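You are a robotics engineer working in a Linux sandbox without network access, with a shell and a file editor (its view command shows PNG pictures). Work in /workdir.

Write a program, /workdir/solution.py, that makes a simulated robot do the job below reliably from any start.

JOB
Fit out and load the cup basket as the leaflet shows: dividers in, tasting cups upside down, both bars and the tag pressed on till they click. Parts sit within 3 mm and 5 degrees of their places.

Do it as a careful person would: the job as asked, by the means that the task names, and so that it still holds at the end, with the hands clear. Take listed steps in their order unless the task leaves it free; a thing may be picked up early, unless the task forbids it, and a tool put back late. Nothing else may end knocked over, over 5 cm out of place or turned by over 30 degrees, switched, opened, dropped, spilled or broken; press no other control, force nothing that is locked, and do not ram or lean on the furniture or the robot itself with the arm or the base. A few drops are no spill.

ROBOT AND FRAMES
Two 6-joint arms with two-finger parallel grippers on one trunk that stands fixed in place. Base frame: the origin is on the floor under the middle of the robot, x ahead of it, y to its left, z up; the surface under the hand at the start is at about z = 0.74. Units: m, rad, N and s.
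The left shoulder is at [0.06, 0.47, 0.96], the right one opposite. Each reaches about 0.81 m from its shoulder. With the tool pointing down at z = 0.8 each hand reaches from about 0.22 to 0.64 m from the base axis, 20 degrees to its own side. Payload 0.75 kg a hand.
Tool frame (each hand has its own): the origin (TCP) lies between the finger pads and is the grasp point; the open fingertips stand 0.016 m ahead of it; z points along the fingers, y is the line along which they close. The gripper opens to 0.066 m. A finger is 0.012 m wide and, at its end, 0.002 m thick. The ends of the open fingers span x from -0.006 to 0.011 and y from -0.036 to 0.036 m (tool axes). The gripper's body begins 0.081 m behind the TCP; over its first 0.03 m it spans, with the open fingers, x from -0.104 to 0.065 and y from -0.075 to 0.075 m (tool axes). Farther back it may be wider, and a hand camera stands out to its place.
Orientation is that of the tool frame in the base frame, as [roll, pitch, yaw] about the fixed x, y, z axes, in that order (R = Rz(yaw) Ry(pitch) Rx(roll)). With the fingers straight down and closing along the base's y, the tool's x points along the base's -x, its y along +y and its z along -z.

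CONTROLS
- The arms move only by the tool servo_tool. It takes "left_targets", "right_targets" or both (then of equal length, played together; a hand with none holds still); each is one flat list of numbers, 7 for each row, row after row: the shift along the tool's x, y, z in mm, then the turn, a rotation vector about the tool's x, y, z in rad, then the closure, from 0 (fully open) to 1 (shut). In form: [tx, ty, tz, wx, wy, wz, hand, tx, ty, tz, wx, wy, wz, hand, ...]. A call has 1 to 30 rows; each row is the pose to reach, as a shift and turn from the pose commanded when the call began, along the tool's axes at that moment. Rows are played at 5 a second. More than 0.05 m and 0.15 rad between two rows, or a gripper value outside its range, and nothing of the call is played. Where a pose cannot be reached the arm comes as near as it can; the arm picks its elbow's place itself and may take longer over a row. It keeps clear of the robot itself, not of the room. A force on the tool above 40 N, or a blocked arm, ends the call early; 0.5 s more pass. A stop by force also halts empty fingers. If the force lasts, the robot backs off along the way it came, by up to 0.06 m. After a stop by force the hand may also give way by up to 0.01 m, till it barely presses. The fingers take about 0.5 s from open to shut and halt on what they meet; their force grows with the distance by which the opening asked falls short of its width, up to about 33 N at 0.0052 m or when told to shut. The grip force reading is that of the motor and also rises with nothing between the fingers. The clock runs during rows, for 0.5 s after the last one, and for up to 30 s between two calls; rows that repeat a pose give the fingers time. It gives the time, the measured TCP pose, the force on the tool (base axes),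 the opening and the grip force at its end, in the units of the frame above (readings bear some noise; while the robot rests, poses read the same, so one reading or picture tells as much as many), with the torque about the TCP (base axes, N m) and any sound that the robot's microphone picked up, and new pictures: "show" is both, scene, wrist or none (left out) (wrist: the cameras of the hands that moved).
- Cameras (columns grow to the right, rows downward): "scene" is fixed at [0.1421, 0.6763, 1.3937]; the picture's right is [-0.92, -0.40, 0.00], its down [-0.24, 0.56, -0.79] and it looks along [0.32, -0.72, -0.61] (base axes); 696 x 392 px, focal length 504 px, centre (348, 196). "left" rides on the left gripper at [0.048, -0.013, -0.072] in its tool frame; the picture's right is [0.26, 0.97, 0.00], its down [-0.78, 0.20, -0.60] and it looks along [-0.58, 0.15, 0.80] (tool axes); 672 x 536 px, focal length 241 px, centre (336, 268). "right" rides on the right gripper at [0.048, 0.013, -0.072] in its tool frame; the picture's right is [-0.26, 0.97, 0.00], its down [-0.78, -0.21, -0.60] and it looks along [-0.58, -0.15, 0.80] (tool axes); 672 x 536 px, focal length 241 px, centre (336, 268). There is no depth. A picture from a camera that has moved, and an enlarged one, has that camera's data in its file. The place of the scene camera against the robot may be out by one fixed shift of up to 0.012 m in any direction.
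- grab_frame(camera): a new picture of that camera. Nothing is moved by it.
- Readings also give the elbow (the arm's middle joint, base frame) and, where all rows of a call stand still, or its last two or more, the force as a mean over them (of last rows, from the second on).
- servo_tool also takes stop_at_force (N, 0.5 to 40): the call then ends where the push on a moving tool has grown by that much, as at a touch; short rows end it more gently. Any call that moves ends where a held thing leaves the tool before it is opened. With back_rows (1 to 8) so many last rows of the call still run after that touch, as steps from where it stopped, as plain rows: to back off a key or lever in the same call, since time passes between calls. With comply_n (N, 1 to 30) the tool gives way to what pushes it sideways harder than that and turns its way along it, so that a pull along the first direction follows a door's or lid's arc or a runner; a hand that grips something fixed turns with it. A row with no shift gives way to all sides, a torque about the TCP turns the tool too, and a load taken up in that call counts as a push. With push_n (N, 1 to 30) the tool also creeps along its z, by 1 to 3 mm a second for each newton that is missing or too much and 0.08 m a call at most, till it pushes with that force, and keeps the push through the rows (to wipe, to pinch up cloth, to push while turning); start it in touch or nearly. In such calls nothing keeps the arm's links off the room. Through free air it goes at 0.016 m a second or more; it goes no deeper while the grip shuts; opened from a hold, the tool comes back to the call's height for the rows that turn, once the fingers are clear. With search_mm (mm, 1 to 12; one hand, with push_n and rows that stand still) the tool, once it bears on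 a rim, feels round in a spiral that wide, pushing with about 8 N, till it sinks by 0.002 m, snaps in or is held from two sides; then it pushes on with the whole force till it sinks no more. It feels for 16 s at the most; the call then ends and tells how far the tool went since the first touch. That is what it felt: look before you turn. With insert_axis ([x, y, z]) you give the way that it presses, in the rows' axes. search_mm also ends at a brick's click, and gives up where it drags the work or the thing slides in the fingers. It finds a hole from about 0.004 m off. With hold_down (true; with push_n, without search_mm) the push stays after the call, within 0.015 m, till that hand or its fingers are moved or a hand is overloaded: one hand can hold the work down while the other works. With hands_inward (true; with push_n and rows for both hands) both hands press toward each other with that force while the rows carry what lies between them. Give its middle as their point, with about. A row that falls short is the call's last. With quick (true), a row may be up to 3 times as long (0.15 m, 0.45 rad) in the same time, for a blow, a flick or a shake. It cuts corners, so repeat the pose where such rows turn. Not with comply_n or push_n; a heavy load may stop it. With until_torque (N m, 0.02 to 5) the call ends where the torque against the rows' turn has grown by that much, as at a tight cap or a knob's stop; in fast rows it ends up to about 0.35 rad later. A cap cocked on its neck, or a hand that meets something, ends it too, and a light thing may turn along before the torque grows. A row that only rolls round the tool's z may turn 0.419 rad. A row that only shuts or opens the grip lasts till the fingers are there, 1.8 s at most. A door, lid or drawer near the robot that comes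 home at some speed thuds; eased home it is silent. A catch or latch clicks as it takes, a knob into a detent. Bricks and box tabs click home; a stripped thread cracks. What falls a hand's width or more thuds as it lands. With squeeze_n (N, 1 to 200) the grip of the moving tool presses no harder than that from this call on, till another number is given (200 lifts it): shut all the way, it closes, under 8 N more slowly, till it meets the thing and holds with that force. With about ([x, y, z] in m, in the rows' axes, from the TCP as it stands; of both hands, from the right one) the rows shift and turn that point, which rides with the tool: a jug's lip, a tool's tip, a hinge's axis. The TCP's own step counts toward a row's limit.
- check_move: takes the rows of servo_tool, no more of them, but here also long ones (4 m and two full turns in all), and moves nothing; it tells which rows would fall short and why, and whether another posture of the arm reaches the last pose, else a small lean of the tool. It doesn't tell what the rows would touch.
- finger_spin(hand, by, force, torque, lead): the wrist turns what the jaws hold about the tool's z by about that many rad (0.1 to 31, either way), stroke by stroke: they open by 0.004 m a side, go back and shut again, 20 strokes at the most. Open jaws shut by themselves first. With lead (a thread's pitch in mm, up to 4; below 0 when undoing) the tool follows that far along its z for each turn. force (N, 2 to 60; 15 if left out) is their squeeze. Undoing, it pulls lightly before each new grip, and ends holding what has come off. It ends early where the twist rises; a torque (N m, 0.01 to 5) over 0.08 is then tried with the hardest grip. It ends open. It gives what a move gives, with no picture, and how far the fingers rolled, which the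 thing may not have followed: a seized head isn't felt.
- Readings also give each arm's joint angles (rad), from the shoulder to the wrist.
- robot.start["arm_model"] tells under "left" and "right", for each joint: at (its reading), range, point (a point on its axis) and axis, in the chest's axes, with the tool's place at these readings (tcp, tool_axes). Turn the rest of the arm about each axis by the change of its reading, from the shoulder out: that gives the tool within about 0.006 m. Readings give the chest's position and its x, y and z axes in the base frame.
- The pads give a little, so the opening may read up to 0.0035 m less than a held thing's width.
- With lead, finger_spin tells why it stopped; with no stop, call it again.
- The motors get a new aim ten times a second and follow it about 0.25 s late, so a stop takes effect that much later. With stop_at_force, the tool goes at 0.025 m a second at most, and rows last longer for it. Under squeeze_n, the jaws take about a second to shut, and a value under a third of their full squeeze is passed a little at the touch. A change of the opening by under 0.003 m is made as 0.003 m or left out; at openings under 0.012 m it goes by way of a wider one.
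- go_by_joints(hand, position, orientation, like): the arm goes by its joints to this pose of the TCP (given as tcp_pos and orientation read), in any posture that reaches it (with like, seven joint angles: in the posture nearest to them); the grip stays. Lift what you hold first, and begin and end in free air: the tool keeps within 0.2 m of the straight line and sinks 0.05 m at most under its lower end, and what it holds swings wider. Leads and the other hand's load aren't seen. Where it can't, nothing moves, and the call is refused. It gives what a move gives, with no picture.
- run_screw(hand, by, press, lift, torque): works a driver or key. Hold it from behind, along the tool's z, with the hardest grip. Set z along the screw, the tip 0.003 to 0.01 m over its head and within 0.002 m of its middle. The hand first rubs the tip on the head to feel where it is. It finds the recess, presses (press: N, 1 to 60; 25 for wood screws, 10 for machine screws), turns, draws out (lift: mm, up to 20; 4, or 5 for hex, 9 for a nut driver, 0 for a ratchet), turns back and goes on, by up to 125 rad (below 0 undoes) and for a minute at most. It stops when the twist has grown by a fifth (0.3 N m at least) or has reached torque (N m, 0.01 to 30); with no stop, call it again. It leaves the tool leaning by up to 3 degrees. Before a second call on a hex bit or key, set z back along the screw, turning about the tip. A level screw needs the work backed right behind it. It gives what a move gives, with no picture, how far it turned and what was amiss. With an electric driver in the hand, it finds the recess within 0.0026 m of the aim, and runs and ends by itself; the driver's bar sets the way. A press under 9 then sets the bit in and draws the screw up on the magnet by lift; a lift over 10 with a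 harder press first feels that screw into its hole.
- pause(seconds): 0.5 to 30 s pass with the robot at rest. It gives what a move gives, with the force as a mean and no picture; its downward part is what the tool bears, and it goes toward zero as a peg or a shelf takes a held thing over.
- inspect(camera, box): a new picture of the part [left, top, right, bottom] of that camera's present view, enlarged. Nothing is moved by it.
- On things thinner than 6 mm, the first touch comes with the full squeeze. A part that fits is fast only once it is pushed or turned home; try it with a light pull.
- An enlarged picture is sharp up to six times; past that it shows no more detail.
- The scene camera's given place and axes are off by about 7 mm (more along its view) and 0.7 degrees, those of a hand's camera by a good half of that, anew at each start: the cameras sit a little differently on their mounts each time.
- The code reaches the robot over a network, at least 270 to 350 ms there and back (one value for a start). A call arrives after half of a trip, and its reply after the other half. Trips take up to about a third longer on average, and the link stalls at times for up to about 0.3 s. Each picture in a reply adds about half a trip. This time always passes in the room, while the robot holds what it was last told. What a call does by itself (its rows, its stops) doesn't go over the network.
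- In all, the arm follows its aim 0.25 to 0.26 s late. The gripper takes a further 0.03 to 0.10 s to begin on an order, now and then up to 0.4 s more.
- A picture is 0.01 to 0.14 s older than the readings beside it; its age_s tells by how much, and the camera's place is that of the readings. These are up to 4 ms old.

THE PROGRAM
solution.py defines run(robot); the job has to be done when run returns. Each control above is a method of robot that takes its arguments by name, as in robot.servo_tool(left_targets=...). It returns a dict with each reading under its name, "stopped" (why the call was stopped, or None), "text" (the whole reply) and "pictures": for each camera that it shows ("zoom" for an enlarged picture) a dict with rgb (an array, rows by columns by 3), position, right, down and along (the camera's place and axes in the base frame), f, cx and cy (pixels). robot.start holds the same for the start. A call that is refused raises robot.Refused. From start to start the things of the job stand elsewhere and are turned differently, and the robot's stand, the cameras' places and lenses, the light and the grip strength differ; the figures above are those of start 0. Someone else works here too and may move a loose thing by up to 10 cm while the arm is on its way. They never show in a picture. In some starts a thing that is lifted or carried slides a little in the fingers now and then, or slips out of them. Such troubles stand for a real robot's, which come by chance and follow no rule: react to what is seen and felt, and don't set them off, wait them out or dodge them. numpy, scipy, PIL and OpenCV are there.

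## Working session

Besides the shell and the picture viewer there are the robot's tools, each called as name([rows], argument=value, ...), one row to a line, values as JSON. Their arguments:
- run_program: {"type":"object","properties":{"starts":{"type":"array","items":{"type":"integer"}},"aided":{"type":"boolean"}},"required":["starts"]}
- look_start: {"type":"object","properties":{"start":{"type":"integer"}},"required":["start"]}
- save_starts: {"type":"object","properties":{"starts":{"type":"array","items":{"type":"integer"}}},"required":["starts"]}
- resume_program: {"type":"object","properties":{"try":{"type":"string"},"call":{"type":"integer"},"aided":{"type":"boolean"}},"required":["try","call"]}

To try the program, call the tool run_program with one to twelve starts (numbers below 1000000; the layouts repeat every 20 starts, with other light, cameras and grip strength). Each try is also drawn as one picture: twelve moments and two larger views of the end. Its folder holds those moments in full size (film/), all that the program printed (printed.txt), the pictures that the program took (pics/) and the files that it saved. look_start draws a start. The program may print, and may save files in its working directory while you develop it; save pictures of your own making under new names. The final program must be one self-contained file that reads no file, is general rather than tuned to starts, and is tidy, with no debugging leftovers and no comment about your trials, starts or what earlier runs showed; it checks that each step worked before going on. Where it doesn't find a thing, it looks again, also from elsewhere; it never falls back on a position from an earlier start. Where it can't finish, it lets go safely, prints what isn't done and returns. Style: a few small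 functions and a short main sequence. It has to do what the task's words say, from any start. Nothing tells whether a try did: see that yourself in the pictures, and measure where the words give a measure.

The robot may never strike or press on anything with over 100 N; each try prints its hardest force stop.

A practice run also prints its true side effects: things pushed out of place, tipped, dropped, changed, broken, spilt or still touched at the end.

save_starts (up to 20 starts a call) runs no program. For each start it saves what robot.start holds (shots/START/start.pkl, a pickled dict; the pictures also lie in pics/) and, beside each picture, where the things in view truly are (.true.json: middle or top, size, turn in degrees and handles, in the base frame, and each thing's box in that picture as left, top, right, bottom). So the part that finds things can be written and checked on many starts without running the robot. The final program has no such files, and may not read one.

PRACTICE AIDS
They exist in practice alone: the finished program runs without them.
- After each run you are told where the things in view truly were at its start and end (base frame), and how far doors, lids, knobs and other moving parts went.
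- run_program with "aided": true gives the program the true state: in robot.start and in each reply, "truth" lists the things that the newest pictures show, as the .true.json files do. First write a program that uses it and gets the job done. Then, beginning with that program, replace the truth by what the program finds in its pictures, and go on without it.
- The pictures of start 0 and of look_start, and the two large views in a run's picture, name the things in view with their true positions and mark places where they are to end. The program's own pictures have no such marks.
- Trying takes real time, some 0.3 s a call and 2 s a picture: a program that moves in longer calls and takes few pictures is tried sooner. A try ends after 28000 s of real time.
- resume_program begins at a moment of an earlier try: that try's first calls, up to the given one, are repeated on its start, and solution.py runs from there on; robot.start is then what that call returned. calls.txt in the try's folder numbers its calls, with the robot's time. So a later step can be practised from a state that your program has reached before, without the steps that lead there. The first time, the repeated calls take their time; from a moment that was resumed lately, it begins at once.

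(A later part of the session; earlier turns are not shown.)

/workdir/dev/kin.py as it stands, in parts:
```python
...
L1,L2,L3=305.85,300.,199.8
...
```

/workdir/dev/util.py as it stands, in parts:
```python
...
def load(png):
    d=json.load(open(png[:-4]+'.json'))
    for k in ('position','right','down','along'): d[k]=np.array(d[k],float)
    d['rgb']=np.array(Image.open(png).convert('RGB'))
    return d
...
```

```bash
cd /workdir/dev; cat > an4.py <<'EOF'
from met import *
exec(open('lib0.py').read()); exec(open('kin.py').read())
np.set_printoptions(suppress=True,linewidth=200,precision=1)
for f in sorted(glob.glob('/workdir/runs/01[0-3]*/band.pkl')):
    D=pickle.load(open(f,'rb'))
    for hand in('left','right'):
        rows=[d for d in D if d[0]==hand][6:]; out=[]
        for k in range(0,len(rows),3):
            a,b=rows[k+1],rows[k+2]; ea=(a[1]-a[3])*1000; eb=(b[1]-b[3])*1000; q=b[3]
            r=L1*np.sin(q[1]+.196)+L2*np.sin(q[1]+q[2])
            out.append([r,q[2]*100,*((ea+eb)/2),*(np.abs(ea-eb)/2)])
        out=np.array(out); out=out[np.argsort(out[:,0])]
        print(f[14:26],hand,[d[4] for d in rows if d[4]])
        print(out if '010' in f else out[[0,-1]])
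print([d[6] for d in D[:6]])
EOF
python3 an4.py
```

```text
010_start0/b left []
[[384.4 189.6  -1.4 -15.6 -12.5  -0.2  -2.5  -1.1   3.9  12.4  11.7   4.1   2.5   4.7]
 [385.9 186.3   1.7 -13.2 -11.6  -0.9   1.9   0.7   2.7  10.4   9.9   4.3   2.    2.2]
 [432.8 167.6  -0.6 -19.   -8.2   0.5  -1.4   2.7   2.8  13.4  11.1   3.    0.4   5.3]
 [550.   99.1   1.5 -28.3  -3.8   2.1  -7.7   4.5   0.1  16.9  13.6   2.5   0.2   2.4]
 [550.3  94.4  -2.1 -22.4 -16.5  -1.1   0.5  -6.3   0.   15.6  10.1   3.6   0.6   2.6]
 [552.5  90.    0.3 -25.8  -9.   -3.   -4.   -2.    2.7  16.6  12.7   1.3   1.1   4.8]
 [556.   89.2   0.6 -24.   -9.7  -5.9  -2.4   3.5   1.3  13.7   6.6   5.    3.3   4.6]
 [562.3  77.6   0.4 -23.8 -11.8   0.1   2.1  -0.2   1.3  13.    6.    2.2   5.3   8.5]
 [572.5  60.7  -1.6 -16.4 -25.9   1.2   8.1  -2.    2.6  10.9   0.2   4.3   7.2   6.9]
 [579.7  68.7  -0.7 -20.  -22.3  -0.7   6.6   0.1   0.8  16.5  11.5   5.2   0.3   4.6]]
010_start0/b right []
[[418.  169.   -0.6 -16.6  -8.1  -2.   -4.2   0.1   3.4   9.6   6.7   6.1   5.6   1.2]
 [467.2 147.1   1.3 -20.9  -6.5  -1.7  -6.    0.5   5.6  12.9   7.9   1.2   4.7  11.7]
 [525.5 114.1   1.  -23.6  -8.9   0.5  -0.5   1.4   2.9  14.8  10.5   2.    1.    1.6]
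 [558.   92.   -0.8 -21.2 -15.4   1.4   3.4  -0.7   2.7  15.8  12.2   2.2   0.8   5.9]
 [569.9  68.2   1.4 -17.9 -16.1   0.8   7.4   1.4   2.8  18.9  12.6   3.6   2.8   8.6]
 [574.2  67.3  -1.9 -29.7  -0.4   4.8 -10.   -4.8   2.5  14.2   6.2   1.5   3.1   7. ]
 [579.1  66.6  -1.2 -26.1  -8.3   3.5  -4.6  -1.4   2.   11.1   1.9   4.2   8.8   8. ]]
010_start10/ left []
[[385.5 186.4   3.1 -13.7 -10.5  -3.7  -0.3   4.8   4.8  13.1  12.2   3.9   1.2   5.9]
 [386.1 188.8  -0.8 -18.6  -5.7   1.2  -5.5  -2.8   4.4  12.3  10.3   7.2   2.6   0.2]
 [432.3 167.8   0.2 -15.9 -12.1  -0.1   1.   -0.1   4.9  12.2   9.1   4.8   3.7   5.6]
 [548.7 100.2  -0.  -21.6 -15.6   3.1   0.2   1.8   2.7  16.6  12.9   5.4   0.8   3.2]
 [550.5  94.1   1.3 -23.7 -11.5  -4.5   0.4   3.7   3.   16.2  11.9   2.6   0.6   5.1]
 [553.3  89.2  -0.5 -24.5  -9.6  -0.7  -3.3  -1.5   4.5  11.2   3.4   0.3   5.2   8.5]
 [555.3  90.1   0.3 -22.9 -14.8  -3.5   2.3   1.2   2.3  15.4  10.8   5.    2.6   4.1]
 [562.1  77.6  -0.6 -24.8  -7.4   0.7  -2.6   0.6   2.6  15.4  10.3   2.4   0.    5.6]
 [573.3  60.   -0.4 -25.4 -10.1  -0.1  -0.1   0.1   2.7  13.9   8.4   3.3   3.1   6.8]
 [580.   68.3   0.5 -24.7 -14.2  -2.   -1.1   1.8   3.2  19.7  15.6   3.1   3.1   5.8]]
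010_start10/ right []
[[416.6 169.7  -0.6 -15.  -12.   -0.7  -0.2  -1.5   4.1  11.6  10.1   1.5   1.8   7.3]
 [466.4 147.6  -0.3 -18.4 -10.8  -1.3  -4.2   0.1   3.6  12.8   8.3   2.6   1.7   4.3]
 [526.8 113.1  -0.7 -24.9  -4.1   1.2  -4.3   0.    3.1  12.2   5.3   2.8   6.3   7.2]
 [558.7  91.3  -2.4 -21.7 -12.7   3.4  -0.1  -3.7   2.5  14.    7.8   4.1   2.    4.2]
 [570.4  68.7   0.9 -19.2 -20.8   0.4   6.3   2.4   2.4  16.9  12.4   4.3   0.7   4.8]
 [573.5  68.5   0.5 -22.1 -15.9   0.8   2.3   2.3   2.6  11.6   2.2   2.1   5.9   7.9]
 [577.8  68.2   0.9 -22.6 -13.9  -0.7   0.6   0.    3.6  17.   12.7   1.    0.3   9.2]]
010_start15/ left []
[[385.7 189.   -0.9 -16.7  -8.2   1.9  -5.   -2.6   7.1  10.3  10.    1.2   1.9  10.8]
 [386.6 185.9   0.9 -16.3  -8.1  -1.4  -0.7   4.1   4.9  12.   10.    4.9   1.4   6. ]
 [432.8 167.6   1.3 -17.1 -11.3  -2.8   0.9   3.3   6.4  11.4   7.9   1.1   3.5   9.8]
 [549.6  99.5  -0.3 -23.6 -11.4   1.   -0.   -2.5   1.5  14.1   9.7   7.2   2.4   2.3]
 [551.4  91.   -0.2 -21.8 -14.4  -3.6  -1.1   3.4   2.3  17.6  17.4   4.6   6.3   5.4]
 [551.7  92.9   2.9 -25.9  -6.6  -7.3  -4.4   5.8   4.3  13.3   5.4   3.1   4.1   2.9]
 [555.8  89.6   0.7 -26.4  -8.4  -3.5  -3.3   1.5   2.3  16.2  12.2   5.5   1.2   3.1]
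 [562.3  77.5   1.5 -23.2 -12.8  -3.   -0.5   0.6   3.5  12.4   4.3   3.9   6.4   4.1]
 [572.3  61.    0.9 -21.  -16.9  -1.7   2.8   1.1   3.   16.8  11.8   3.6   0.    7.6]
 [581.1  66.8  -0.7 -26.8  -8.8   0.5  -4.3  -4.5   2.6  13.9   6.3   2.1   4.1   5.1]]
010_start15/ right []
[[417.  169.4   1.2 -17.8  -9.3  -3.9  -1.3   3.1   6.7  13.7  10.4   3.1   0.2   4.7]
 [466.  147.8   0.8 -17.6 -11.4   1.3   0.4  -1.1   2.8  14.    9.1   5.3   1.8   0.8]
 [525.5 114.    0.  -20.6 -12.8   2.    3.3   0.7   2.5  13.1   5.7   4.3   2.9   1.2]
 [558.9  91.    0.1 -21.6 -14.8  -1.3   3.7  -0.5   3.7  13.2   2.8   5.2   8.2   2.6]
 [571.   67.7  -0.4 -21.8 -14.3  -0.5   1.3  -0.6   3.   15.2   9.6   4.2   1.9   2.9]
 [574.4  66.9   0.4 -29.8   1.5   3.2  -9.8  -3.3   2.6  13.1   3.6   3.2   4.1   2.1]
 [578.4  67.1   1.2 -26.7  -4.7  -1.7  -5.    0.6   3.8  17.5  10.6   2.8   0.9   7.6]]
010_start24/ left []
[[385.4 189.    2.6 -16.9  -8.9  -5.9  -1.    4.    2.3  12.9   9.8   9.6   0.4   1.6]
 [386.6 185.8  -2.6 -13.3  -9.4  -2.6  -1.3  -1.3   4.6  10.5   7.9   3.7   3.1   3.8]
 [434.5 166.7  -0.5 -19.4  -6.7  -0.1  -0.8  -2.8   3.9  10.    3.6   5.    7.    4.4]
 [550.8  98.4  -1.3 -29.2  -4.8  -0.6  -2.1  -2.9   0.3  14.    6.    8.1   4.9   0.5]
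 [551.   91.2  -0.9 -18.4 -21.4  -2.4   3.3  -1.3   4.1  16.7  12.2   0.3   0.2   7. ]
 [551.4  93.3  -0.2 -27.6  -4.9  -1.3  -6.2  -0.9   3.5  16.1  10.8   0.6   0.9  10.4]
 [556.4  89.1   0.1 -25.4 -12.7  -3.1  -0.1   0.6   2.3  12.5   3.1   3.    2.6   5.5]
 [560.9  78.6   0.  -17.3 -20.4   3.    7.3   0.3   1.6  15.4   7.5   3.5   2.9   5.7]
 [572.3  61.3   1.  -19.3 -22.8  -1.9   8.6   2.2   3.6  15.5   8.4   4.3   0.3   2.3]
 [581.7  65.7   0.3 -29.9  -2.7  -3.3  -5.9   2.8   1.9  12.5   1.2   1.7   5.9   4.2]]
010_start24/ right []
[[417.2 169.2   1.  -16.8  -6.4  -2.   -4.1  -0.6   4.2  13.1  11.2   4.3   1.3   6.6]
 [467.  147.4  -2.  -20.2  -9.1   3.5  -2.1  -3.    0.8  11.8   7.5   5.5   3.7   0.9]
 [525.9 113.6   1.8 -26.4  -2.4   2.5  -3.9   3.6   2.8  17.3  12.5   3.1   0.5   6.1]
 [557.9  92.1   1.1 -23.  -12.3  -2.1  -0.8   3.5   0.5  18.5  16.3   3.5   2.3   4.7]
 [570.2  68.5   1.5 -16.1 -23.2   1.6   6.9   1.    0.7  15.2   8.9   6.2   0.9   3.8]
 [574.3  66.7  -0.8 -29.2   0.6   2.9  -7.2  -3.4   0.6  12.8   1.4   4.1   3.1   1.2]
 [578.7  66.8   1.1 -23.2 -11.8   1.2  -1.7   0.3   0.   11.6   0.5   6.3   9.4   3.8]]
[0.066, 0.046, 0.026, 0.006, 0.0, 0.066]
```

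```bash
cd /workdir && ls -la . dev tmp runs | head -150
```

```text
.:
total 44
drwxr-xr-x  8 agent agent 4096 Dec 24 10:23 .
drwxr-xr-x 22 root  root  4096 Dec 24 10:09 ..
drwxr-xr-x  2 agent agent 4096 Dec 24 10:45 dev
drwxr-xr-x  2 agent agent 4096 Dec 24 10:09 pics
drwxr-xr-x 14 agent agent 4096 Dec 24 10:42 runs
drwxr-xr-x 22 agent agent 4096 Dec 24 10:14 shots
-rw-r--r--  1 agent agent 5815 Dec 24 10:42 solution.py
drwxr-xr-x  3 agent agent 4096 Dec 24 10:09 start0
drwxr-xr-x  2 agent agent 4096 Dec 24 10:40 tmp

dev:
total 84
drwxr-xr-x 2 agent agent 4096 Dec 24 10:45 .
drwxr-xr-x 8 agent agent 4096 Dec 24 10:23 ..
-rw-r--r-- 1 agent agent  930 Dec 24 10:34 an1.py
-rw-r--r-- 1 agent agent  947 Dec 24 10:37 an2.py
-rw-r--r-- 1 agent agent 1649 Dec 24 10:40 an3.py
-rw-r--r-- 1 agent agent  763 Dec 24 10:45 an4.py
-rw-r--r-- 1 agent agent 1821 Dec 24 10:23 boot.py
-rw-r--r-- 1 agent agent 1504 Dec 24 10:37 kin.py
-rw-r--r-- 1 agent agent 2714 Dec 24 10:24 lib0.py
-rw-r--r-- 1 agent agent 1034 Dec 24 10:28 mb2.py
-rw-r--r-- 1 agent agent 1398 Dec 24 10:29 mb3.py
-rw-r--r-- 1 agent agent 2772 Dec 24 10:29 mb4.py
-rw-r--r-- 1 agent agent 1929 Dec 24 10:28 mbasket.py
-rw-r--r-- 1 agent agent 7357 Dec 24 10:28 met.py
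-rw-r--r-- 1 agent agent  992 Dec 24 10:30 mr1.py
-rw-r--r-- 1 agent agent 2438 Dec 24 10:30 mr2.py
-rw-r--r-- 1 agent agent 1471 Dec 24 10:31 mr3.py
-rw-r--r-- 1 agent agent 1234 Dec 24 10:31 mr4.py
-rw-r--r-- 1 agent agent 1921 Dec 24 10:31 mt.py
-rw-r--r-- 1 agent agent 1289 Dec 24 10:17 util.py

runs:
total 56
drwxr-xr-x 14 agent agent 4096 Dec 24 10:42 .
drwxr-xr-x  8 agent agent 4096 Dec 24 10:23 ..
drwxr-xr-x  3 agent agent 4096 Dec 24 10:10 001_start0
drwxr-xr-x  4 agent agent 4096 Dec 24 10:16 003_start0
drwxr-xr-x  4 agent agent 4096 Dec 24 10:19 004_start4
drwxr-xr-x  4 agent agent 4096 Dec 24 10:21 005_start4
drwxr-xr-x  4 agent agent 4096 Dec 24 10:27 006_start4
drwxr-xr-x  4 agent agent 4096 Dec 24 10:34 007_start4
drwxr-xr-x  4 agent agent 4096 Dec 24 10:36 008_start4
drwxr-xr-x  4 agent agent 4096 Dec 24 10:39 009_start4
drwxr-xr-x  4 agent agent 4096 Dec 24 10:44 010_start0
drwxr-xr-x  4 agent agent 4096 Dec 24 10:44 010_start10
drwxr-xr-x  4 agent agent 4096 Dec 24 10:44 010_start15
drwxr-xr-x  4 agent agent 4096 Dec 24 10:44 010_start24

tmp:
total 12012
drwxr-xr-x 2 agent agent    4096 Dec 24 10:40 .
drwxr-xr-x 8 agent agent    4096 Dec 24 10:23 ..
-rw-r--r-- 1 agent agent  348378 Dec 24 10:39 a.png
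-rw-r--r-- 1 agent agent 3589645 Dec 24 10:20 b.png
-rw-r--r-- 1 agent agent   11543 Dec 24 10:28 bfit.pkl
-rw-r--r-- 1 agent agent   12012 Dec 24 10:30 bfit2.pkl
-rw-r--r-- 1 agent agent    5456 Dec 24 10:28 bposes.pkl
-rw-r--r-- 1 agent agent    5646 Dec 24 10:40 obs.pkl
-rw-r--r-- 1 agent agent 4270400 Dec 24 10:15 scenes0.png
-rw-r--r-- 1 agent agent 4030562 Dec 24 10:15 scenes10.png
```

```bash
cd /workdir && cat dev/util.py dev/lib0.py dev/kin.py
```

```text
import numpy as np, cv2, json, pickle, glob
from PIL import Image
def load(png):
    d=json.load(open(png[:-4]+'.json'))
    for k in ('position','right','down','along'): d[k]=np.array(d[k],float)
    d['rgb']=np.array(Image.open(png).convert('RGB'))
    return d
def proj(p,X):
    D=np.asarray(X)-p['position']
    z=D@p['along']
    return np.stack([p['cx']+p['f']*(D@p['right'])/z,p['cy']+p['f']*(D@p['down'])/z],-1)
def ray(p,u,v):
    return p['along']+(u-p['cx'])/p['f']*p['right']+(v-p['cy'])/p['f']*p['down']
def hit(p,u,v,z):
    d=ray(p,u,v); return p['position']+d*(z-p['position'][2])/d[2]
def top(p,z=0.745,x0=0.2,x1=0.75,y0=-0.4,y1=0.45,res=0.002):
    xs=np.arange(x1,x0,-res); ys=np.arange(y1,y0,-res)
    X,Y=np.meshgrid(xs,ys,indexing='ij')
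    uv=proj(p,np.stack([X,Y,np.full_like(X,z)],-1)).astype(np.float32)-0.5
    im=cv2.remap(p['rgb'],uv[...,0],uv[...,1],cv2.INTER_LINEAR)
    return im,(lambda x,y:(int(round((y1-y)/res)),int(round((x1-x)/res))))
def sheet(ims,cols,path):
    h=max(i.shape[0] for i in ims); w=max(i.shape[1] for i in ims)
    rows=(len(ims)+cols-1)//cols
    W=np.zeros((rows*h,cols*w,3),np.uint8)
    for k,i in enumerate(ims):
        W[(k//cols)*h:(k//cols)*h+i.shape[0],(k%cols)*w:(k%cols)*w+i.shape[1]]=i
    Image.fromarray(W).save(path)
import numpy as np, pickle
from scipy.spatial.transform import Rotation as Rot
DOWN=np.diag([-1.0,1.0,-1.0])
def rv(*v): return Rot.from_rotvec(np.ravel(v)).as_matrix()
def Rz(a): return rv(0,0,a)
LOG=[]
class Rig:
    def __init__(s,robot):
        s.robot=robot; s.last=robot.start; s.closure={'left':0.,'right':0.}; s.n=0
    def note(s,r,tag=''):
        if 'left_tcp_pos' in r: s.last=r
        LOG.append((tag,{k:v for k,v in r.items() if k!='pictures'},{c:{k:v for k,v in p.items() if k!='rgb'} for c,p in r.get('pictures',{}).items()}))
        return r
    def pose(s,h):
        return np.array(s.last[h+'_tcp_pos']),Rot.from_euler('xyz',s.last[h+'_orientation']).as_matrix()
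    def rel(s,h,dp,dR=np.eye(3),closure=None,step=0.03,hold=1,show=None,**kw):
        p,R=s.pose(h)
        t=R.T@np.asarray(dp,float); w=R.T@Rot.from_matrix(dR).as_rotvec()
        if closure is not None: s.closure[h]=closure
        n=max(1,int(np.ceil(max(np.linalg.norm(t)/step,np.linalg.norm(w)/0.14))))
        rows=[]
        for i in list(range(1,n+1))+[n]*hold: rows+=list(t*1000*i/n)+list(w*i/n)+[s.closure[h]]
        if show: kw['show']=show
        return s.note(s.robot.servo_tool(**{h+'_targets':[float(x) for x in rows]},**kw),'move')
    def to(s,h,p1,R1,**kw):
        p,R=s.pose(h)
        r=s.rel(h,np.asarray(p1)-p,R1@R.T,**kw)
        p,R=s.pose(h)
        print(h,'to',np.round(p1,3),'err mm',np.round((p-p1)*1000,1),'deg',np.round(np.degrees(Rot.from_matrix(R@R1.T).as_rotvec()),1),'F',r[h+'_ft_force'],r['stopped'])
        return r
    def grab(s,c):
        return s.note(s.robot.grab_frame(camera=c),'grab')['pictures'][c]
    def zoom(s,c,box):
        return s.note(s.robot.inspect(camera=c,box=[int(b) for b in box]),'zoom')['pictures']['zoom']
    def zoom_at(s,c,pic,X,half):
        D=np.asarray(X)-pic['position']; z=D@pic['along']
        u=pic['cx']+pic['f']*(D@pic['right'])/z; v=pic['cy']+pic['f']*(D@pic['down'])/z
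        H,W=pic['rgb'].shape[:2]; a=half*pic['f']/z; b=a*H/W
        u=np.clip(u,a,W-a); v=np.clip(v,b,H-b)
        return s.zoom(c,[u-a,v-b,u+a,v+b])
    def save(s): pickle.dump(LOG,open('log.pkl','wb'))
def tool(az,tilt,roll=0.):
    """fingers lean toward azimuth az by tilt; camera trails"""
    return Rz(np.radians(az))@rv(0,-np.radians(tilt),0)@DOWN@Rz(np.radians(roll))
def view(g,h,target,dist,R,zooms=()):
    cam=np.array(target)-dist*(R@np.array([-0.17,0,0.985]))
    p=cam-R@np.array([0.048,-0.013 if h=='left' else 0.013,-0.072])
    p0,R0=g.pose(h)
    if p0[2]<0.86: g.rel(h,[0,0,0.87-p0[2]])
    if p[2]<0.86: g.to(h,[p[0],p[1],0.87],R)
    g.to(h,p,R); g.note(g.robot.pause(seconds=2))
    pic=g.grab(h)
    for X,half in zooms: g.zoom_at(h,pic,X,half)
SHOULDER={'left':np.array([60.,470,960]),'right':np.array([60.,-470,960])}
L1,L2,L3=305.85,300.,199.8
LINK=np.array([[0,0,1.],[0,1,0],[-1,0,0]])
def Rx(a): return rv(a,0,0)
def Ry(a): return rv(0,a,0)
def fk(h,q):
    A=Rz(q[0]); B=A@Ry(q[1]+q[2]-np.pi/2); C=B@Rx(q[3])@Ry(q[4])@Rx(q[5])
    T=np.eye(4); T[:3,:3]=C@LINK; T[:3,3]=SHOULDER[h]+L1*(A@Ry(q[1]+0.196))[:,2]+L2*B[:,0]+L3*C[:,0]
    return T
def ik(h,T):
    w=T[:3,3]-L3*T[:3,2]-SHOULDER[h]; d=np.linalg.norm(w); yaw=np.arctan2(w[1],w[0])
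    bend=np.arccos(np.clip((d*d-L1*L1-L2*L2)/(2*L1*L2),-1,1))
    up=np.arctan2(np.hypot(w[0],w[1]),w[2])-np.arctan2(L2*np.sin(bend),L1+L2*np.cos(bend))
    M=(Rz(yaw)@Ry(up+bend-np.pi/2)).T@T[:3,:3]@LINK.T
    return np.array([yaw,up-0.196,bend+0.196,np.arctan2(M[1,0],-M[2,0]),np.arccos(np.clip(M[0,0],-1,1)),np.arctan2(M[0,1],M[0,2])])
def joints(r,h):
    q=np.array(r[h+'_joint angles'])[[0,1,3,4,5,6]]
    return q*([-1,1,1,-1,1,-1] if h=='left' else 1)
def tcp(r,h):
    T=np.eye(4); T[:3,:3]=Rot.from_euler('xyz',r[h+'_orientation']).as_matrix(); T[:3,3]=np.array(r[h+'_tcp_pos'])*1000; return T
def rows_for(T0,Ts,closure):
    out=[]
    for T in Ts:
        D=np.linalg.inv(T0)@T; out+=[*D[:3,3],*Rot.from_matrix(D[:3,:3]).as_rotvec(),closure]
    return [float(x) for x in out]
def jac(h,q):
    T=fk(h,q); J=np.zeros((6,6))
    for i in range(6):
        U=fk(h,q+1e-5*np.eye(6)[i]); J[:3,i]=(U[:3,3]-T[:3,3])/1e-5; J[3:,i]=Rot.from_matrix(U[:3,:3]@T[:3,:3].T).as_rotvec()/1e-5
    return J
```

```bash
cd /workdir && cat dev/met.py dev/mb4.py dev/mr2.py dev/an3.py
```

```text
"""metrology helpers (mm)"""
import sys; sys.path.insert(0,'/workdir/dev')
from util import *
from scipy.spatial.transform import Rotation as Rot
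from scipy.optimize import least_squares
import itertools
def pose(t=(0,0,0),w=(0,0,0)):
    T=np.eye(4); T[:3,:3]=Rot.from_rotvec(w).as_matrix(); T[:3,3]=t; return T
inv=np.linalg.inv
def app(T,X): return np.asarray(X)@T[:3,:3].T+T[:3,3]
class View:
    def __init__(s,pic):
        if isinstance(pic,str): s.name=pic; pic=load(pic)
        s.rgb=pic['rgb']; s.f=pic['f']; s.c=np.array([pic['cx'],pic['cy']])-0.5
        s.T=np.eye(4); R=np.stack([pic['right'],pic['down'],pic['along']],1); U,_,V=np.linalg.svd(R); s.T[:3,:3]=U@V; s.T[:3,3]=pic['position']*1000
        s.img=cv2.GaussianBlur(np.sqrt(s.rgb.astype(np.float32)/255+0.01),(0,0),0.7)
    def px(s,Xc): return s.c+s.f*Xc[...,:2]/np.maximum(Xc[...,2:],1e-3)
    def ray(s,u,v): return np.array([(u-s.c[0])/s.f,(v-s.c[1])/s.f,1])
    def samp(s,uv,img=None):
        uv=uv.astype(np.float32); return cv2.remap(s.img if img is None else img,uv[...,0],uv[...,1],cv2.INTER_LINEAR,borderMode=cv2.BORDER_REPLICATE)
def box(x0,x1,y0,y1,z0,z1): return np.array([[min(x0,x1),min(y0,y1),min(z0,z1)],[max(x0,x1),max(y0,y1),max(z0,z1)]],float)
def box_edges(b):
    out=[]
    for a in range(3):
        for i,j in itertools.product((0,1),repeat=2):
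            p=np.zeros(3); p[(a+1)%3]=b[i,(a+1)%3]; p[(a+2)%3]=b[j,(a+2)%3]; q=p.copy(); p[a]=b[0,a]; q[a]=b[1,a]
            out.append((p,q))
    return out
def inside(B,X): return ((X[:,None]>B[None,:,0])&(X[:,None]<B[None,:,1])).all(2).any(1)
def blocked(B,X,o,eps=0.4):
    d=o-X; L=np.linalg.norm(d,axis=1,keepdims=True); d=d/L; d=np.where(abs(d)<1e-9,1e-9,d)
    t0=(B[None,:,0]+0.05-X[:,None])/d[:,None]; t1=(B[None,:,1]-0.05-X[:,None])/d[:,None]
    a=np.minimum(t0,t1).max(2); b=np.maximum(t0,t1).min(2)
    return ((b>a)&(b>0)).any(1)
class Param:
    """fn(params)->(boxes, extra segments)"""
    def __init__(s,fn,P,step=3.):
        s.fn=fn; s.P=dict(P); S,nb=s.segs(P); idx=[];fr=[]
        for k,(a,b) in enumerate(S):
            n=max(1,int(round(np.linalg.norm(b-a)/step))); idx+=[k]*n; fr+=list((np.arange(n)+0.5)/n)
        s.idx=np.array(idx); s.fr=np.array(fr)[:,None]
        X,D=s.pts(P); B=np.array(fn(P)[0]); ax=abs(D).argmax(1); e1=np.eye(3)[(ax+1)%3]*0.1; e2=np.eye(3)[(ax+2)%3]*0.1
        cnt=sum(inside(B,X+i*e1+j*e2).astype(int) for i in(-1,1) for j in(-1,1))
        keep=(cnt%2==1)|(s.idx>=nb); s.idx=s.idx[keep]; s.fr=s.fr[keep]
    def segs(s,P):
        B,E=s.fn(P)[:2]; S=[e for b in B for e in box_edges(b)]; return np.array(S+list(E),float),len(S)
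    def pts(s,P):
        S=s.segs(P)[0][s.idx]; D=S[:,1]-S[:,0]
        return S[:,0]+s.fr*D, D/np.linalg.norm(D,axis=1,keepdims=True)
def project(v,C,X,D):
    Xc=app(C,X); p=v.px(Xc); t=v.px(Xc+0.5*D@C[:3,:3].T)-p; t/=np.linalg.norm(t,axis=1,keepdims=True)+1e-12
    return Xc,p,np.stack([-t[:,1],t[:,0]],1),t
def visible(v,C,X,B,mask=None):
    Xc=app(C,X); p=v.px(Xc); H,W=v.rgb.shape[:2]
    ok=(Xc[:,2]>10)&(p[:,0]>4)&(p[:,0]<W-5)&(p[:,1]>4)&(p[:,1]<H-5)
    i=np.where(ok)[0]; ok[i]=~blocked(B,X[i],inv(C)[:3,3])
    if mask is not None:
        i=np.where(ok)[0]; ok[i]=mask[p[i,1].astype(int),p[i,0].astype(int)]
    return np.where(ok)[0]
def search(v,p,n,t,r,thr=0.012):
    s=np.arange(-r-1,r+1.01,0.5)
    prof=sum(v.samp(p[:,None]+s[None,:,None]*n[:,None]+k*t[:,None]) for k in(-1,0,1))/3
    g=np.linalg.norm(prof[:,2:]-prof[:,:-2],axis=2); s=s[1:-1]
    pk=(g[:,1:-1]>=g[:,:-2])&(g[:,1:-1]>g[:,2:])&(g[:,1:-1]>thr)
    sc=np.where(pk,np.minimum(g[:,1:-1],0.08)*np.exp(-(s[1:-1]/r)**2*1.5),0)
    k=sc.argmax(1); i=np.arange(len(p)); a,b,c=g[i,k],g[i,k+1],g[i,k+2]
    off=s[k+1]+0.25*(a-c)/np.minimum(a-2*b+c,-1e-9)
    return np.where(sc.max(1)>0,off,np.nan),b
def colormask(v,kind,grow=5):
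    r,g,b=[v.rgb[...,i].astype(float) for i in range(3)]
    m={'blue':(b>1.45*r+6)&(b>g),'green':(g>1.4*r)&(g>1.3*b),'orange':(r>1.3*g+5)&(r>2*b),'white':(r+g+b>170)&(b<1.1*r)}[kind]
    m=cv2.morphologyEx(m.astype(np.uint8),cv2.MORPH_OPEN,np.ones((3,3),np.uint8))
    return cv2.dilate(m,np.ones((2*grow+1,)*2,np.uint8))>0
def fit(v,C,X,D,B,rs=(6,4,3,2,2),mask=None):
    for r in rs:
        i=visible(v,C,X,B,mask); Xc,p,n,t=project(v,C,X[i],D[i]); off,g=search(v,p,n,t,r); ok=np.isfinite(off)
        q=(p+np.nan_to_num(off)[:,None]*n)[ok]; n=n[ok]; Xi=X[i][ok]
        f=lambda d:((v.px(app(C@pose(d[:3],d[3:]/100),Xi))-q)*n).sum(1)
        o=least_squares(f,np.zeros(6),loss='cauchy',f_scale=r/5); C=C@pose(o.x[:3],o.x[3:]/100)
    return C,(abs(o.fun)<0.7).sum()/len(i),len(i)
def draw(v,C,X,B,scale=1,col=(255,0,0),im=None,gamma=0.7):
    if im is None:
        im=cv2.resize((255*(v.rgb/255.)**gamma).astype(np.uint8),None,fx=scale,fy=scale,interpolation=cv2.INTER_CUBIC)
    i=visible(v,C,X,B); p=(v.px(app(C,X[i]))+0.5)*scale-0.5
    for u,w in np.round(p).astype(int): im[w,u]=col; im[min(w+1,im.shape[0]-1),u]=col
    return im
def bundle(M,free,views,Cs,rs,masks,groups=None):
    """views with the same group share a pose correction"""
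    P=M.P; groups=list(range(len(views))) if groups is None else groups; G=max(groups)+1
    for r in rs:
        X,D=M.pts(P); B=np.array(M.fn(P)[0]); obs=[]
        for v,C,m in zip(views,Cs,masks):
            i=visible(v,C,X,B,m); Xc,p,n,t=project(v,C,X[i],D[i]); rr=r*max(1,min(3,v.f/600)); off,g=search(v,p,n,t,rr); ok=np.isfinite(off)
            obs.append((i[ok],(p+np.nan_to_num(off)[:,None]*n)[ok],n[ok],rr))
        dX=[(M.pts({**P,k:P[k]+0.01})[0]-X)/0.01 for k in free]
        x=np.zeros(len(free)+6*G)
        for it in range(6):
            Xn=X+sum(d*a for d,a in zip(dX,x)); A=np.zeros((len(x),)*2); bb=np.zeros(len(x)); tot=[]
            for v,C,(i,q,n,rr),gi in zip(views,Cs,obs,groups):
                o=len(free)+6*gi; C2=C@pose(x[o:o+3],x[o+3:o+6]); Xc=app(C2,Xn[i]); e=((v.px(Xc)-q)*n).sum(1)
                gc=v.f/Xc[:,2:]*np.c_[n,-(n*Xc[:,:2]).sum(1)/Xc[:,2]]; gm=gc@C2[:3,:3]
                J=np.zeros((len(i),len(x))); J[:,o:o+3]=gm; J[:,o+3:o+6]=np.cross(Xn[i],gm)
                for k,d in enumerate(dX): J[:,k]=(gm*d[i]).sum(1)
                w=1/(1+(e/(rr/5))**2)**2/rr**2; A+=J.T@(J*w[:,None]); bb+=J.T@(w*e); tot.append(np.median(abs(e)) if len(e) else 0)
            x-=np.linalg.solve(A+np.eye(len(x))*0.05,bb)
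        for k,a in zip(free,x): P[k]+=a
        Cs=[C@pose(x[len(free)+6*g:][:3],x[len(free)+6*g:][3:6]) for C,g in zip(Cs,groups)]
    print({k:round(float(P[k]),2) for k in free}); print('med px',np.round(tot,2))
    return Cs
def ratio_search(v,C,X,D,B,mask,R=30,rolls=np.radians(np.arange(-6,6.1,1.5)),top=6):
    gx=cv2.Sobel(v.img,cv2.CV_32F,1,0)[...,2]/8; gy=cv2.Sobel(v.img,cv2.CV_32F,0,1)[...,2]/8
    i=visible(v,C,X,B); i=i[::max(1,len(i)//500)]; out=[]
    sh=np.stack(np.meshgrid(*[np.arange(-R,R+1,1.5)]*2),-1).reshape(-1,2)
    for a in rolls:
        C2=C@pose(w=(0,0,a)); Xc,p,n,t=project(v,C2,X[i],D[i]); uv=p[None]+sh[:,None]
        sc=(np.minimum(abs(v.samp(uv,gx*mask)*n[:,0]+v.samp(uv,gy*mask)*n[:,1]),0.03)).mean(1)
        for k in np.argsort(-sc)[:3]:
            c=p.mean(0); a0=v.ray(*c); a1=v.ray(*(c+sh[k])); w=np.cross(a0/np.linalg.norm(a0),a1/np.linalg.norm(a1))
            out.append((sc[k],pose(w=w)@C2))
    out.sort(key=lambda o:-o[0]); return [o[1] for o in out[:top]]
from met import *
import os
P0=dict(W=76,L=112,t=4,H=40,F=4,cx=36,cy=72,hx=20,hy=11,sx=15.7,sy=5.7,wp=12,ws=6,wz0=14.3,wz1=32,gg=2.3,go=5.5,gd=103,gh=38.7,gt=42,
 pw=13.6,pi=9.5,p0=110.5,p1=124,pb=120.5,pc=119.5,pf=67.5,ph=73.5,pt=78,tx0=105,tw=21.4,tf=4,c0=103,c1=89.5,ci=16.3,co=20.4,ch=30,ct=34,r0=98,r1=94.5,rh=27,rt=29.5)
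def basket(P):
    g=type('P',(),P); B=[box(-g.W,g.W,-g.L,g.L,0,g.F)]; E=[]
    def rect(c,a,b):
        c,a,b=map(np.array,(c,a,b)); q=[c-a-b,c+a-b,c+a+b,c-a+b]; E.extend((q[k]*0.85+q[k-1]*0.15,q[k-1]*0.85+q[k]*0.15) for k in range(4))
    for s in(-1,1):
        B+=[box(s*g.W,s*(g.W-g.t),-g.L,g.L,0,g.H),box(-g.W,g.W,s*g.L,s*(g.L-g.t),0,g.H)]
        for k in(-1,1):
            B.append(box(k*g.gg,k*g.go,s*(g.L-1),s*g.gd,1,g.gh)); E.append(((k*g.go,s*g.gd,g.gt),(k*g.go,s*108,g.gt)))
            B.append(box(k*g.cx-g.pw,k*g.cx+g.pw,s*g.p0,s*g.p1,0,g.pf))
            B.append(box(k*g.cx-g.pw,k*g.cx+g.pw,s*g.pb,s*g.p1,g.pf-1,g.ph)); E.append(((k*g.cx-g.pw,s*g.p1,g.pt),(k*g.cx+g.pw,s*g.p1,g.pt)))
            for m in(-1,1):
                B.append(box(k*g.cx+m*g.pi,k*g.cx+m*g.pw,s*g.p0,s*g.pc,g.pf-1,g.ph)); E.append(((k*g.cx+m*g.pw,s*g.p0,g.pt),(k*g.cx+m*g.pw,s*g.pc,g.pt)))
                B.append(box(s*(g.W-1),s*(g.gd-36),m*g.cy/2+k*g.gg,m*g.cy/2+k*g.go,1,g.gh)); E.append(((s*(g.gd-36),m*g.cy/2+k*g.go,g.gt),(s*72,m*g.cy/2+k*g.go,g.gt)))
        for c in(-1,0,1):
            for i in(-1,0,1):
                for j in range(-2,3): rect((s*g.cx+i*g.hx,c*g.cy+j*g.hy,g.F),(g.sx/2,0,0),(0,g.sy/2,0))
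            for j in(-1.5,-.5,.5,1.5):
                for x in(g.W,g.W-g.t): rect((s*x,c*g.cy+j*g.wp,(g.wz0+g.wz1)/2),(0,g.ws/2,0),(0,0,(g.wz1-g.wz0)/2))
        B.append(box(-g.c0,-g.c1,s*g.ci,s*g.co,1,g.ch)); E.append(((-g.c0,s*g.co,g.ct),(-g.c1,s*g.co,g.ct)))
    B.append(box(-g.tx0,-g.W+1,-g.tw,g.tw,0,g.tf)); B.append(box(-g.r0,-g.r1,-17,17,1,g.rh)); E.append(((-(g.r0+g.r1)/2,-15,g.rt),(-(g.r0+g.r1)/2,15,g.rt)))
    return B,E
if __name__=='__main__':
    P,CC=pickle.load(open('/workdir/tmp/bfit.pkl','rb')); k=72/73.4
    views=[];Cs=[];masks=[];groups=[];gi=-1
    for f,C in CC.items():
        if 'zoom' not in f: gi+=1
        C=C.copy(); C[:3,3]*=k; v=View(f); views.append(v); Cs.append(C@pose((0,0,3*k-4))); masks.append(colormask(v,'blue',4)); groups.append(gi)
    M=Param(basket,P0,1.5); free=[k for k in P0 if k not in('cy','F')]
    Cs=bundle(M,free,views,Cs,(5,4,3,3,2,2,1.5,1.5),masks,groups)
    pickle.dump((M.P,{v.name:C for v,C in zip(views,Cs)}),open('/workdir/tmp/bfit2.pkl','wb'))
    M=Param(basket,M.P,0.5); X,D=M.pts(M.P); B=np.array(basket(M.P)[0])
    sheet([draw(v,C,X,B) for v,C in zip(views,Cs) if '006_start' in v.name and v.name[-12:-9] in('018','124','026','040')],2,'/workdir/tmp/a.png')
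from met import *
import os
P0=dict(sl=36,ll=107.4,ls=71.4,t=2,top=43,bot=4,sp=33,bx=41,by=57,bz=4,py=48,pw=6,pi=2.6,po=7,pz=18,sw=2.3,sd=24,sd2=24,o1=0,o2=0,x1=0,x2=0)
def rack(P):
    g=type('P',(),P); B=[box(-g.bx,g.bx,-g.by,g.by,0,g.bz)]; E=[]
    for x in(-g.sp,0,g.sp):
        for s in(-1,1):
            for k in(-1,1): B.append(box(x+k*g.pi,x+k*g.po,s*g.py-g.pw,s*g.py+g.pw,1,g.pz))
    B.append(box(-g.t,g.t,-g.ll,g.ll,g.bot,g.sd))
    for a,b in((-g.ll,-g.sl-g.sw),(-g.sl+g.sw,g.sl-g.sw),(g.sl+g.sw,g.ll)): B.append(box(-g.t,g.t,a,b,10,g.top))
    for x,o in((-g.sp+g.x1,g.o1),(g.sp+g.x2,g.o2)):
        B.append(box(x-g.t,x+g.t,o-g.ls,o+g.ls,g.sd2,g.top))
        for s in(-1,1): B.append(box(x-g.t,x+g.t,o+s*g.sw,o+s*g.ls,g.bot,30))
    return B,E
if __name__=='__main__':
    M=Param(rack,P0,1.5); X,D=M.pts(P0); B=np.array(rack(P0)[0])
    def pnp(v,pts):
        f=lambda d:(v.px(app(inv(v.T)@pose(d[:3],d[3:]),np.array([p[0] for p in pts],float)))-np.array([p[1] for p in pts])).ravel()
        o=least_squares(f,[348,5,740,0,0,0.1]); return inv(v.T)@pose(o.x[:3],o.x[3:])
    v=View('/workdir/runs/006_start4/pics/048_zoom.png')
    C=pnp(v,[((-35,-71,43),(43,152)),((-35,71,43),(556,282)),((-2,107,43),(607,398)),((31,71,43),(472,436)),((31,-71,43),(107,353)),((-41,-57,4),(137,40)),((-41,57,4),(535,150))])
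    W0=v.T@C; print(W0[:3,3],Rot.from_matrix(W0[:3,:3]).as_rotvec())
    PB,CB=pickle.load(open('/workdir/tmp/bfit2.pkl','rb')); rel=inv(CB[v.name])@C; print(rel[:3,3],Rot.from_matrix(rel[:3,:3]).as_rotvec())
    rel=pose((*rel[:2,3],0),(0,0,Rot.from_matrix(rel[:3,:3]).as_rotvec()[2]))
    views=[];Cs=[];masks=[]
    for n in('006048','006053','006058','004007','004013','004025','004031','004037'):
        f=f'/workdir/runs/{n[:3]}_start4/pics/{n[3:]}_zoom.png'; v=View(f); m=~colormask(v,'blue',1)
        C=max((fit(v,c,X,D,B,(10,8,6,4,3),m) for c in [CB[f]@rel]+ratio_search(v,CB[f]@rel,X,D,B,m,R=20,rolls=[-.02,0,.02],top=3)),key=lambda o:o[1])[0]
        views.append(v); Cs.append(C); masks.append(m)
    Cs=bundle(M,[k for k in P0 if k not in('sl',)],views,Cs,(10,10,8,8,6,6,4,4,3,3,2,2),masks)
    for v,C in zip(views,Cs):
        rel=inv(CB[v.name])@C; print(np.round(rel[:3,3],1),np.round(np.degrees(Rot.from_matrix(rel[:3,:3]).as_rotvec()),1))
    M=Param(rack,M.P,0.6); X,D=M.pts(M.P); B=np.array(rack(M.P)[0])
    sheet([draw(views[i],Cs[i],X,B,gamma=1) for i in(0,7)],2,'/workdir/tmp/a.png')
from met import *
import mb4
exec(open('lib0.py').read()); exec(open('kin.py').read())
np.set_printoptions(suppress=True,linewidth=200,precision=2)
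P,CB=pickle.load(open('/workdir/tmp/bfit2.pkl','rb')); M=Param(mb4.basket,P,3.); X,D=M.pts(P); B=np.array(mb4.basket(P)[0])
res=pickle.load(open('/workdir/tmp/bposes.pkl','rb'))
st=pickle.load(open('/workdir/shots/4/start.pkl','rb'))
mount={h:inv(tcp(st,h))@View(st['pictures'][h]).T for h in('left','right')}; print(mount['left'])
obs=[]
for f,C in res.items():
    if 'left' not in f: continue
    v=View(f); C=C.copy(); C[:3,3]*=72/73.4; m=colormask(v,'blue',2)
    C,q,n=fit(v,C@pose((0,0,-1)),X,D,B,(3,2,2,1.5),m)
    if n*q>900: obs.append((f[14:],ik('left',v.T@inv(mount['left'])),C))
pickle.dump((obs,mount),open('/workdir/tmp/obs.pkl','wb'))
def grav(q):
    T=fk('left',q); J=jac('left',q); Tw=T[:3,3]-100*T[:3,2]
    t=(J[2]+np.cross(J[3:].T,Tw-T[:3,3])[:,2])*1.0
    a=q[1]+0.196; b=q[1]+q[2]
    t[1]+=-(L1*np.sin(a)*1.3+L2*np.sin(b)*0.4); t[2]+=-L2*np.sin(b)*0.4
    return -t/500
G=[grav(q) for _,q,_ in obs]
for use in (0,1):
    def f(x):
        out=[]
        W=pose((x[0],x[1],x[2]),(0,0,x[3]/100))
        for (n,q,C),g in zip(obs,G):
            Tc=fk('left',q+x[4:10]/100+use*g*x[16:22]/100)@mount['left']@pose(x[10:13],x[13:16]/100)
            E=inv(W)@Tc@C; out+=[*E[:3,3],*(Rot.from_matrix(E[:3,:3]).as_rotvec()*200)]
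        return np.r_[out,x[4:10]/3,x[10:13]/4,x[13:16]/0.7,x[16:22]/3]
    o=least_squares(f,[520,25,740,-4]+[0]*18); print(o.x)
    R=o.fun[:6*len(obs)].reshape(-1,6)*[1,1,1,.286,.286,.286]; print('rms',R.std(0))
for (n,q,C),r in zip(obs,R): print(n,q,r)
```

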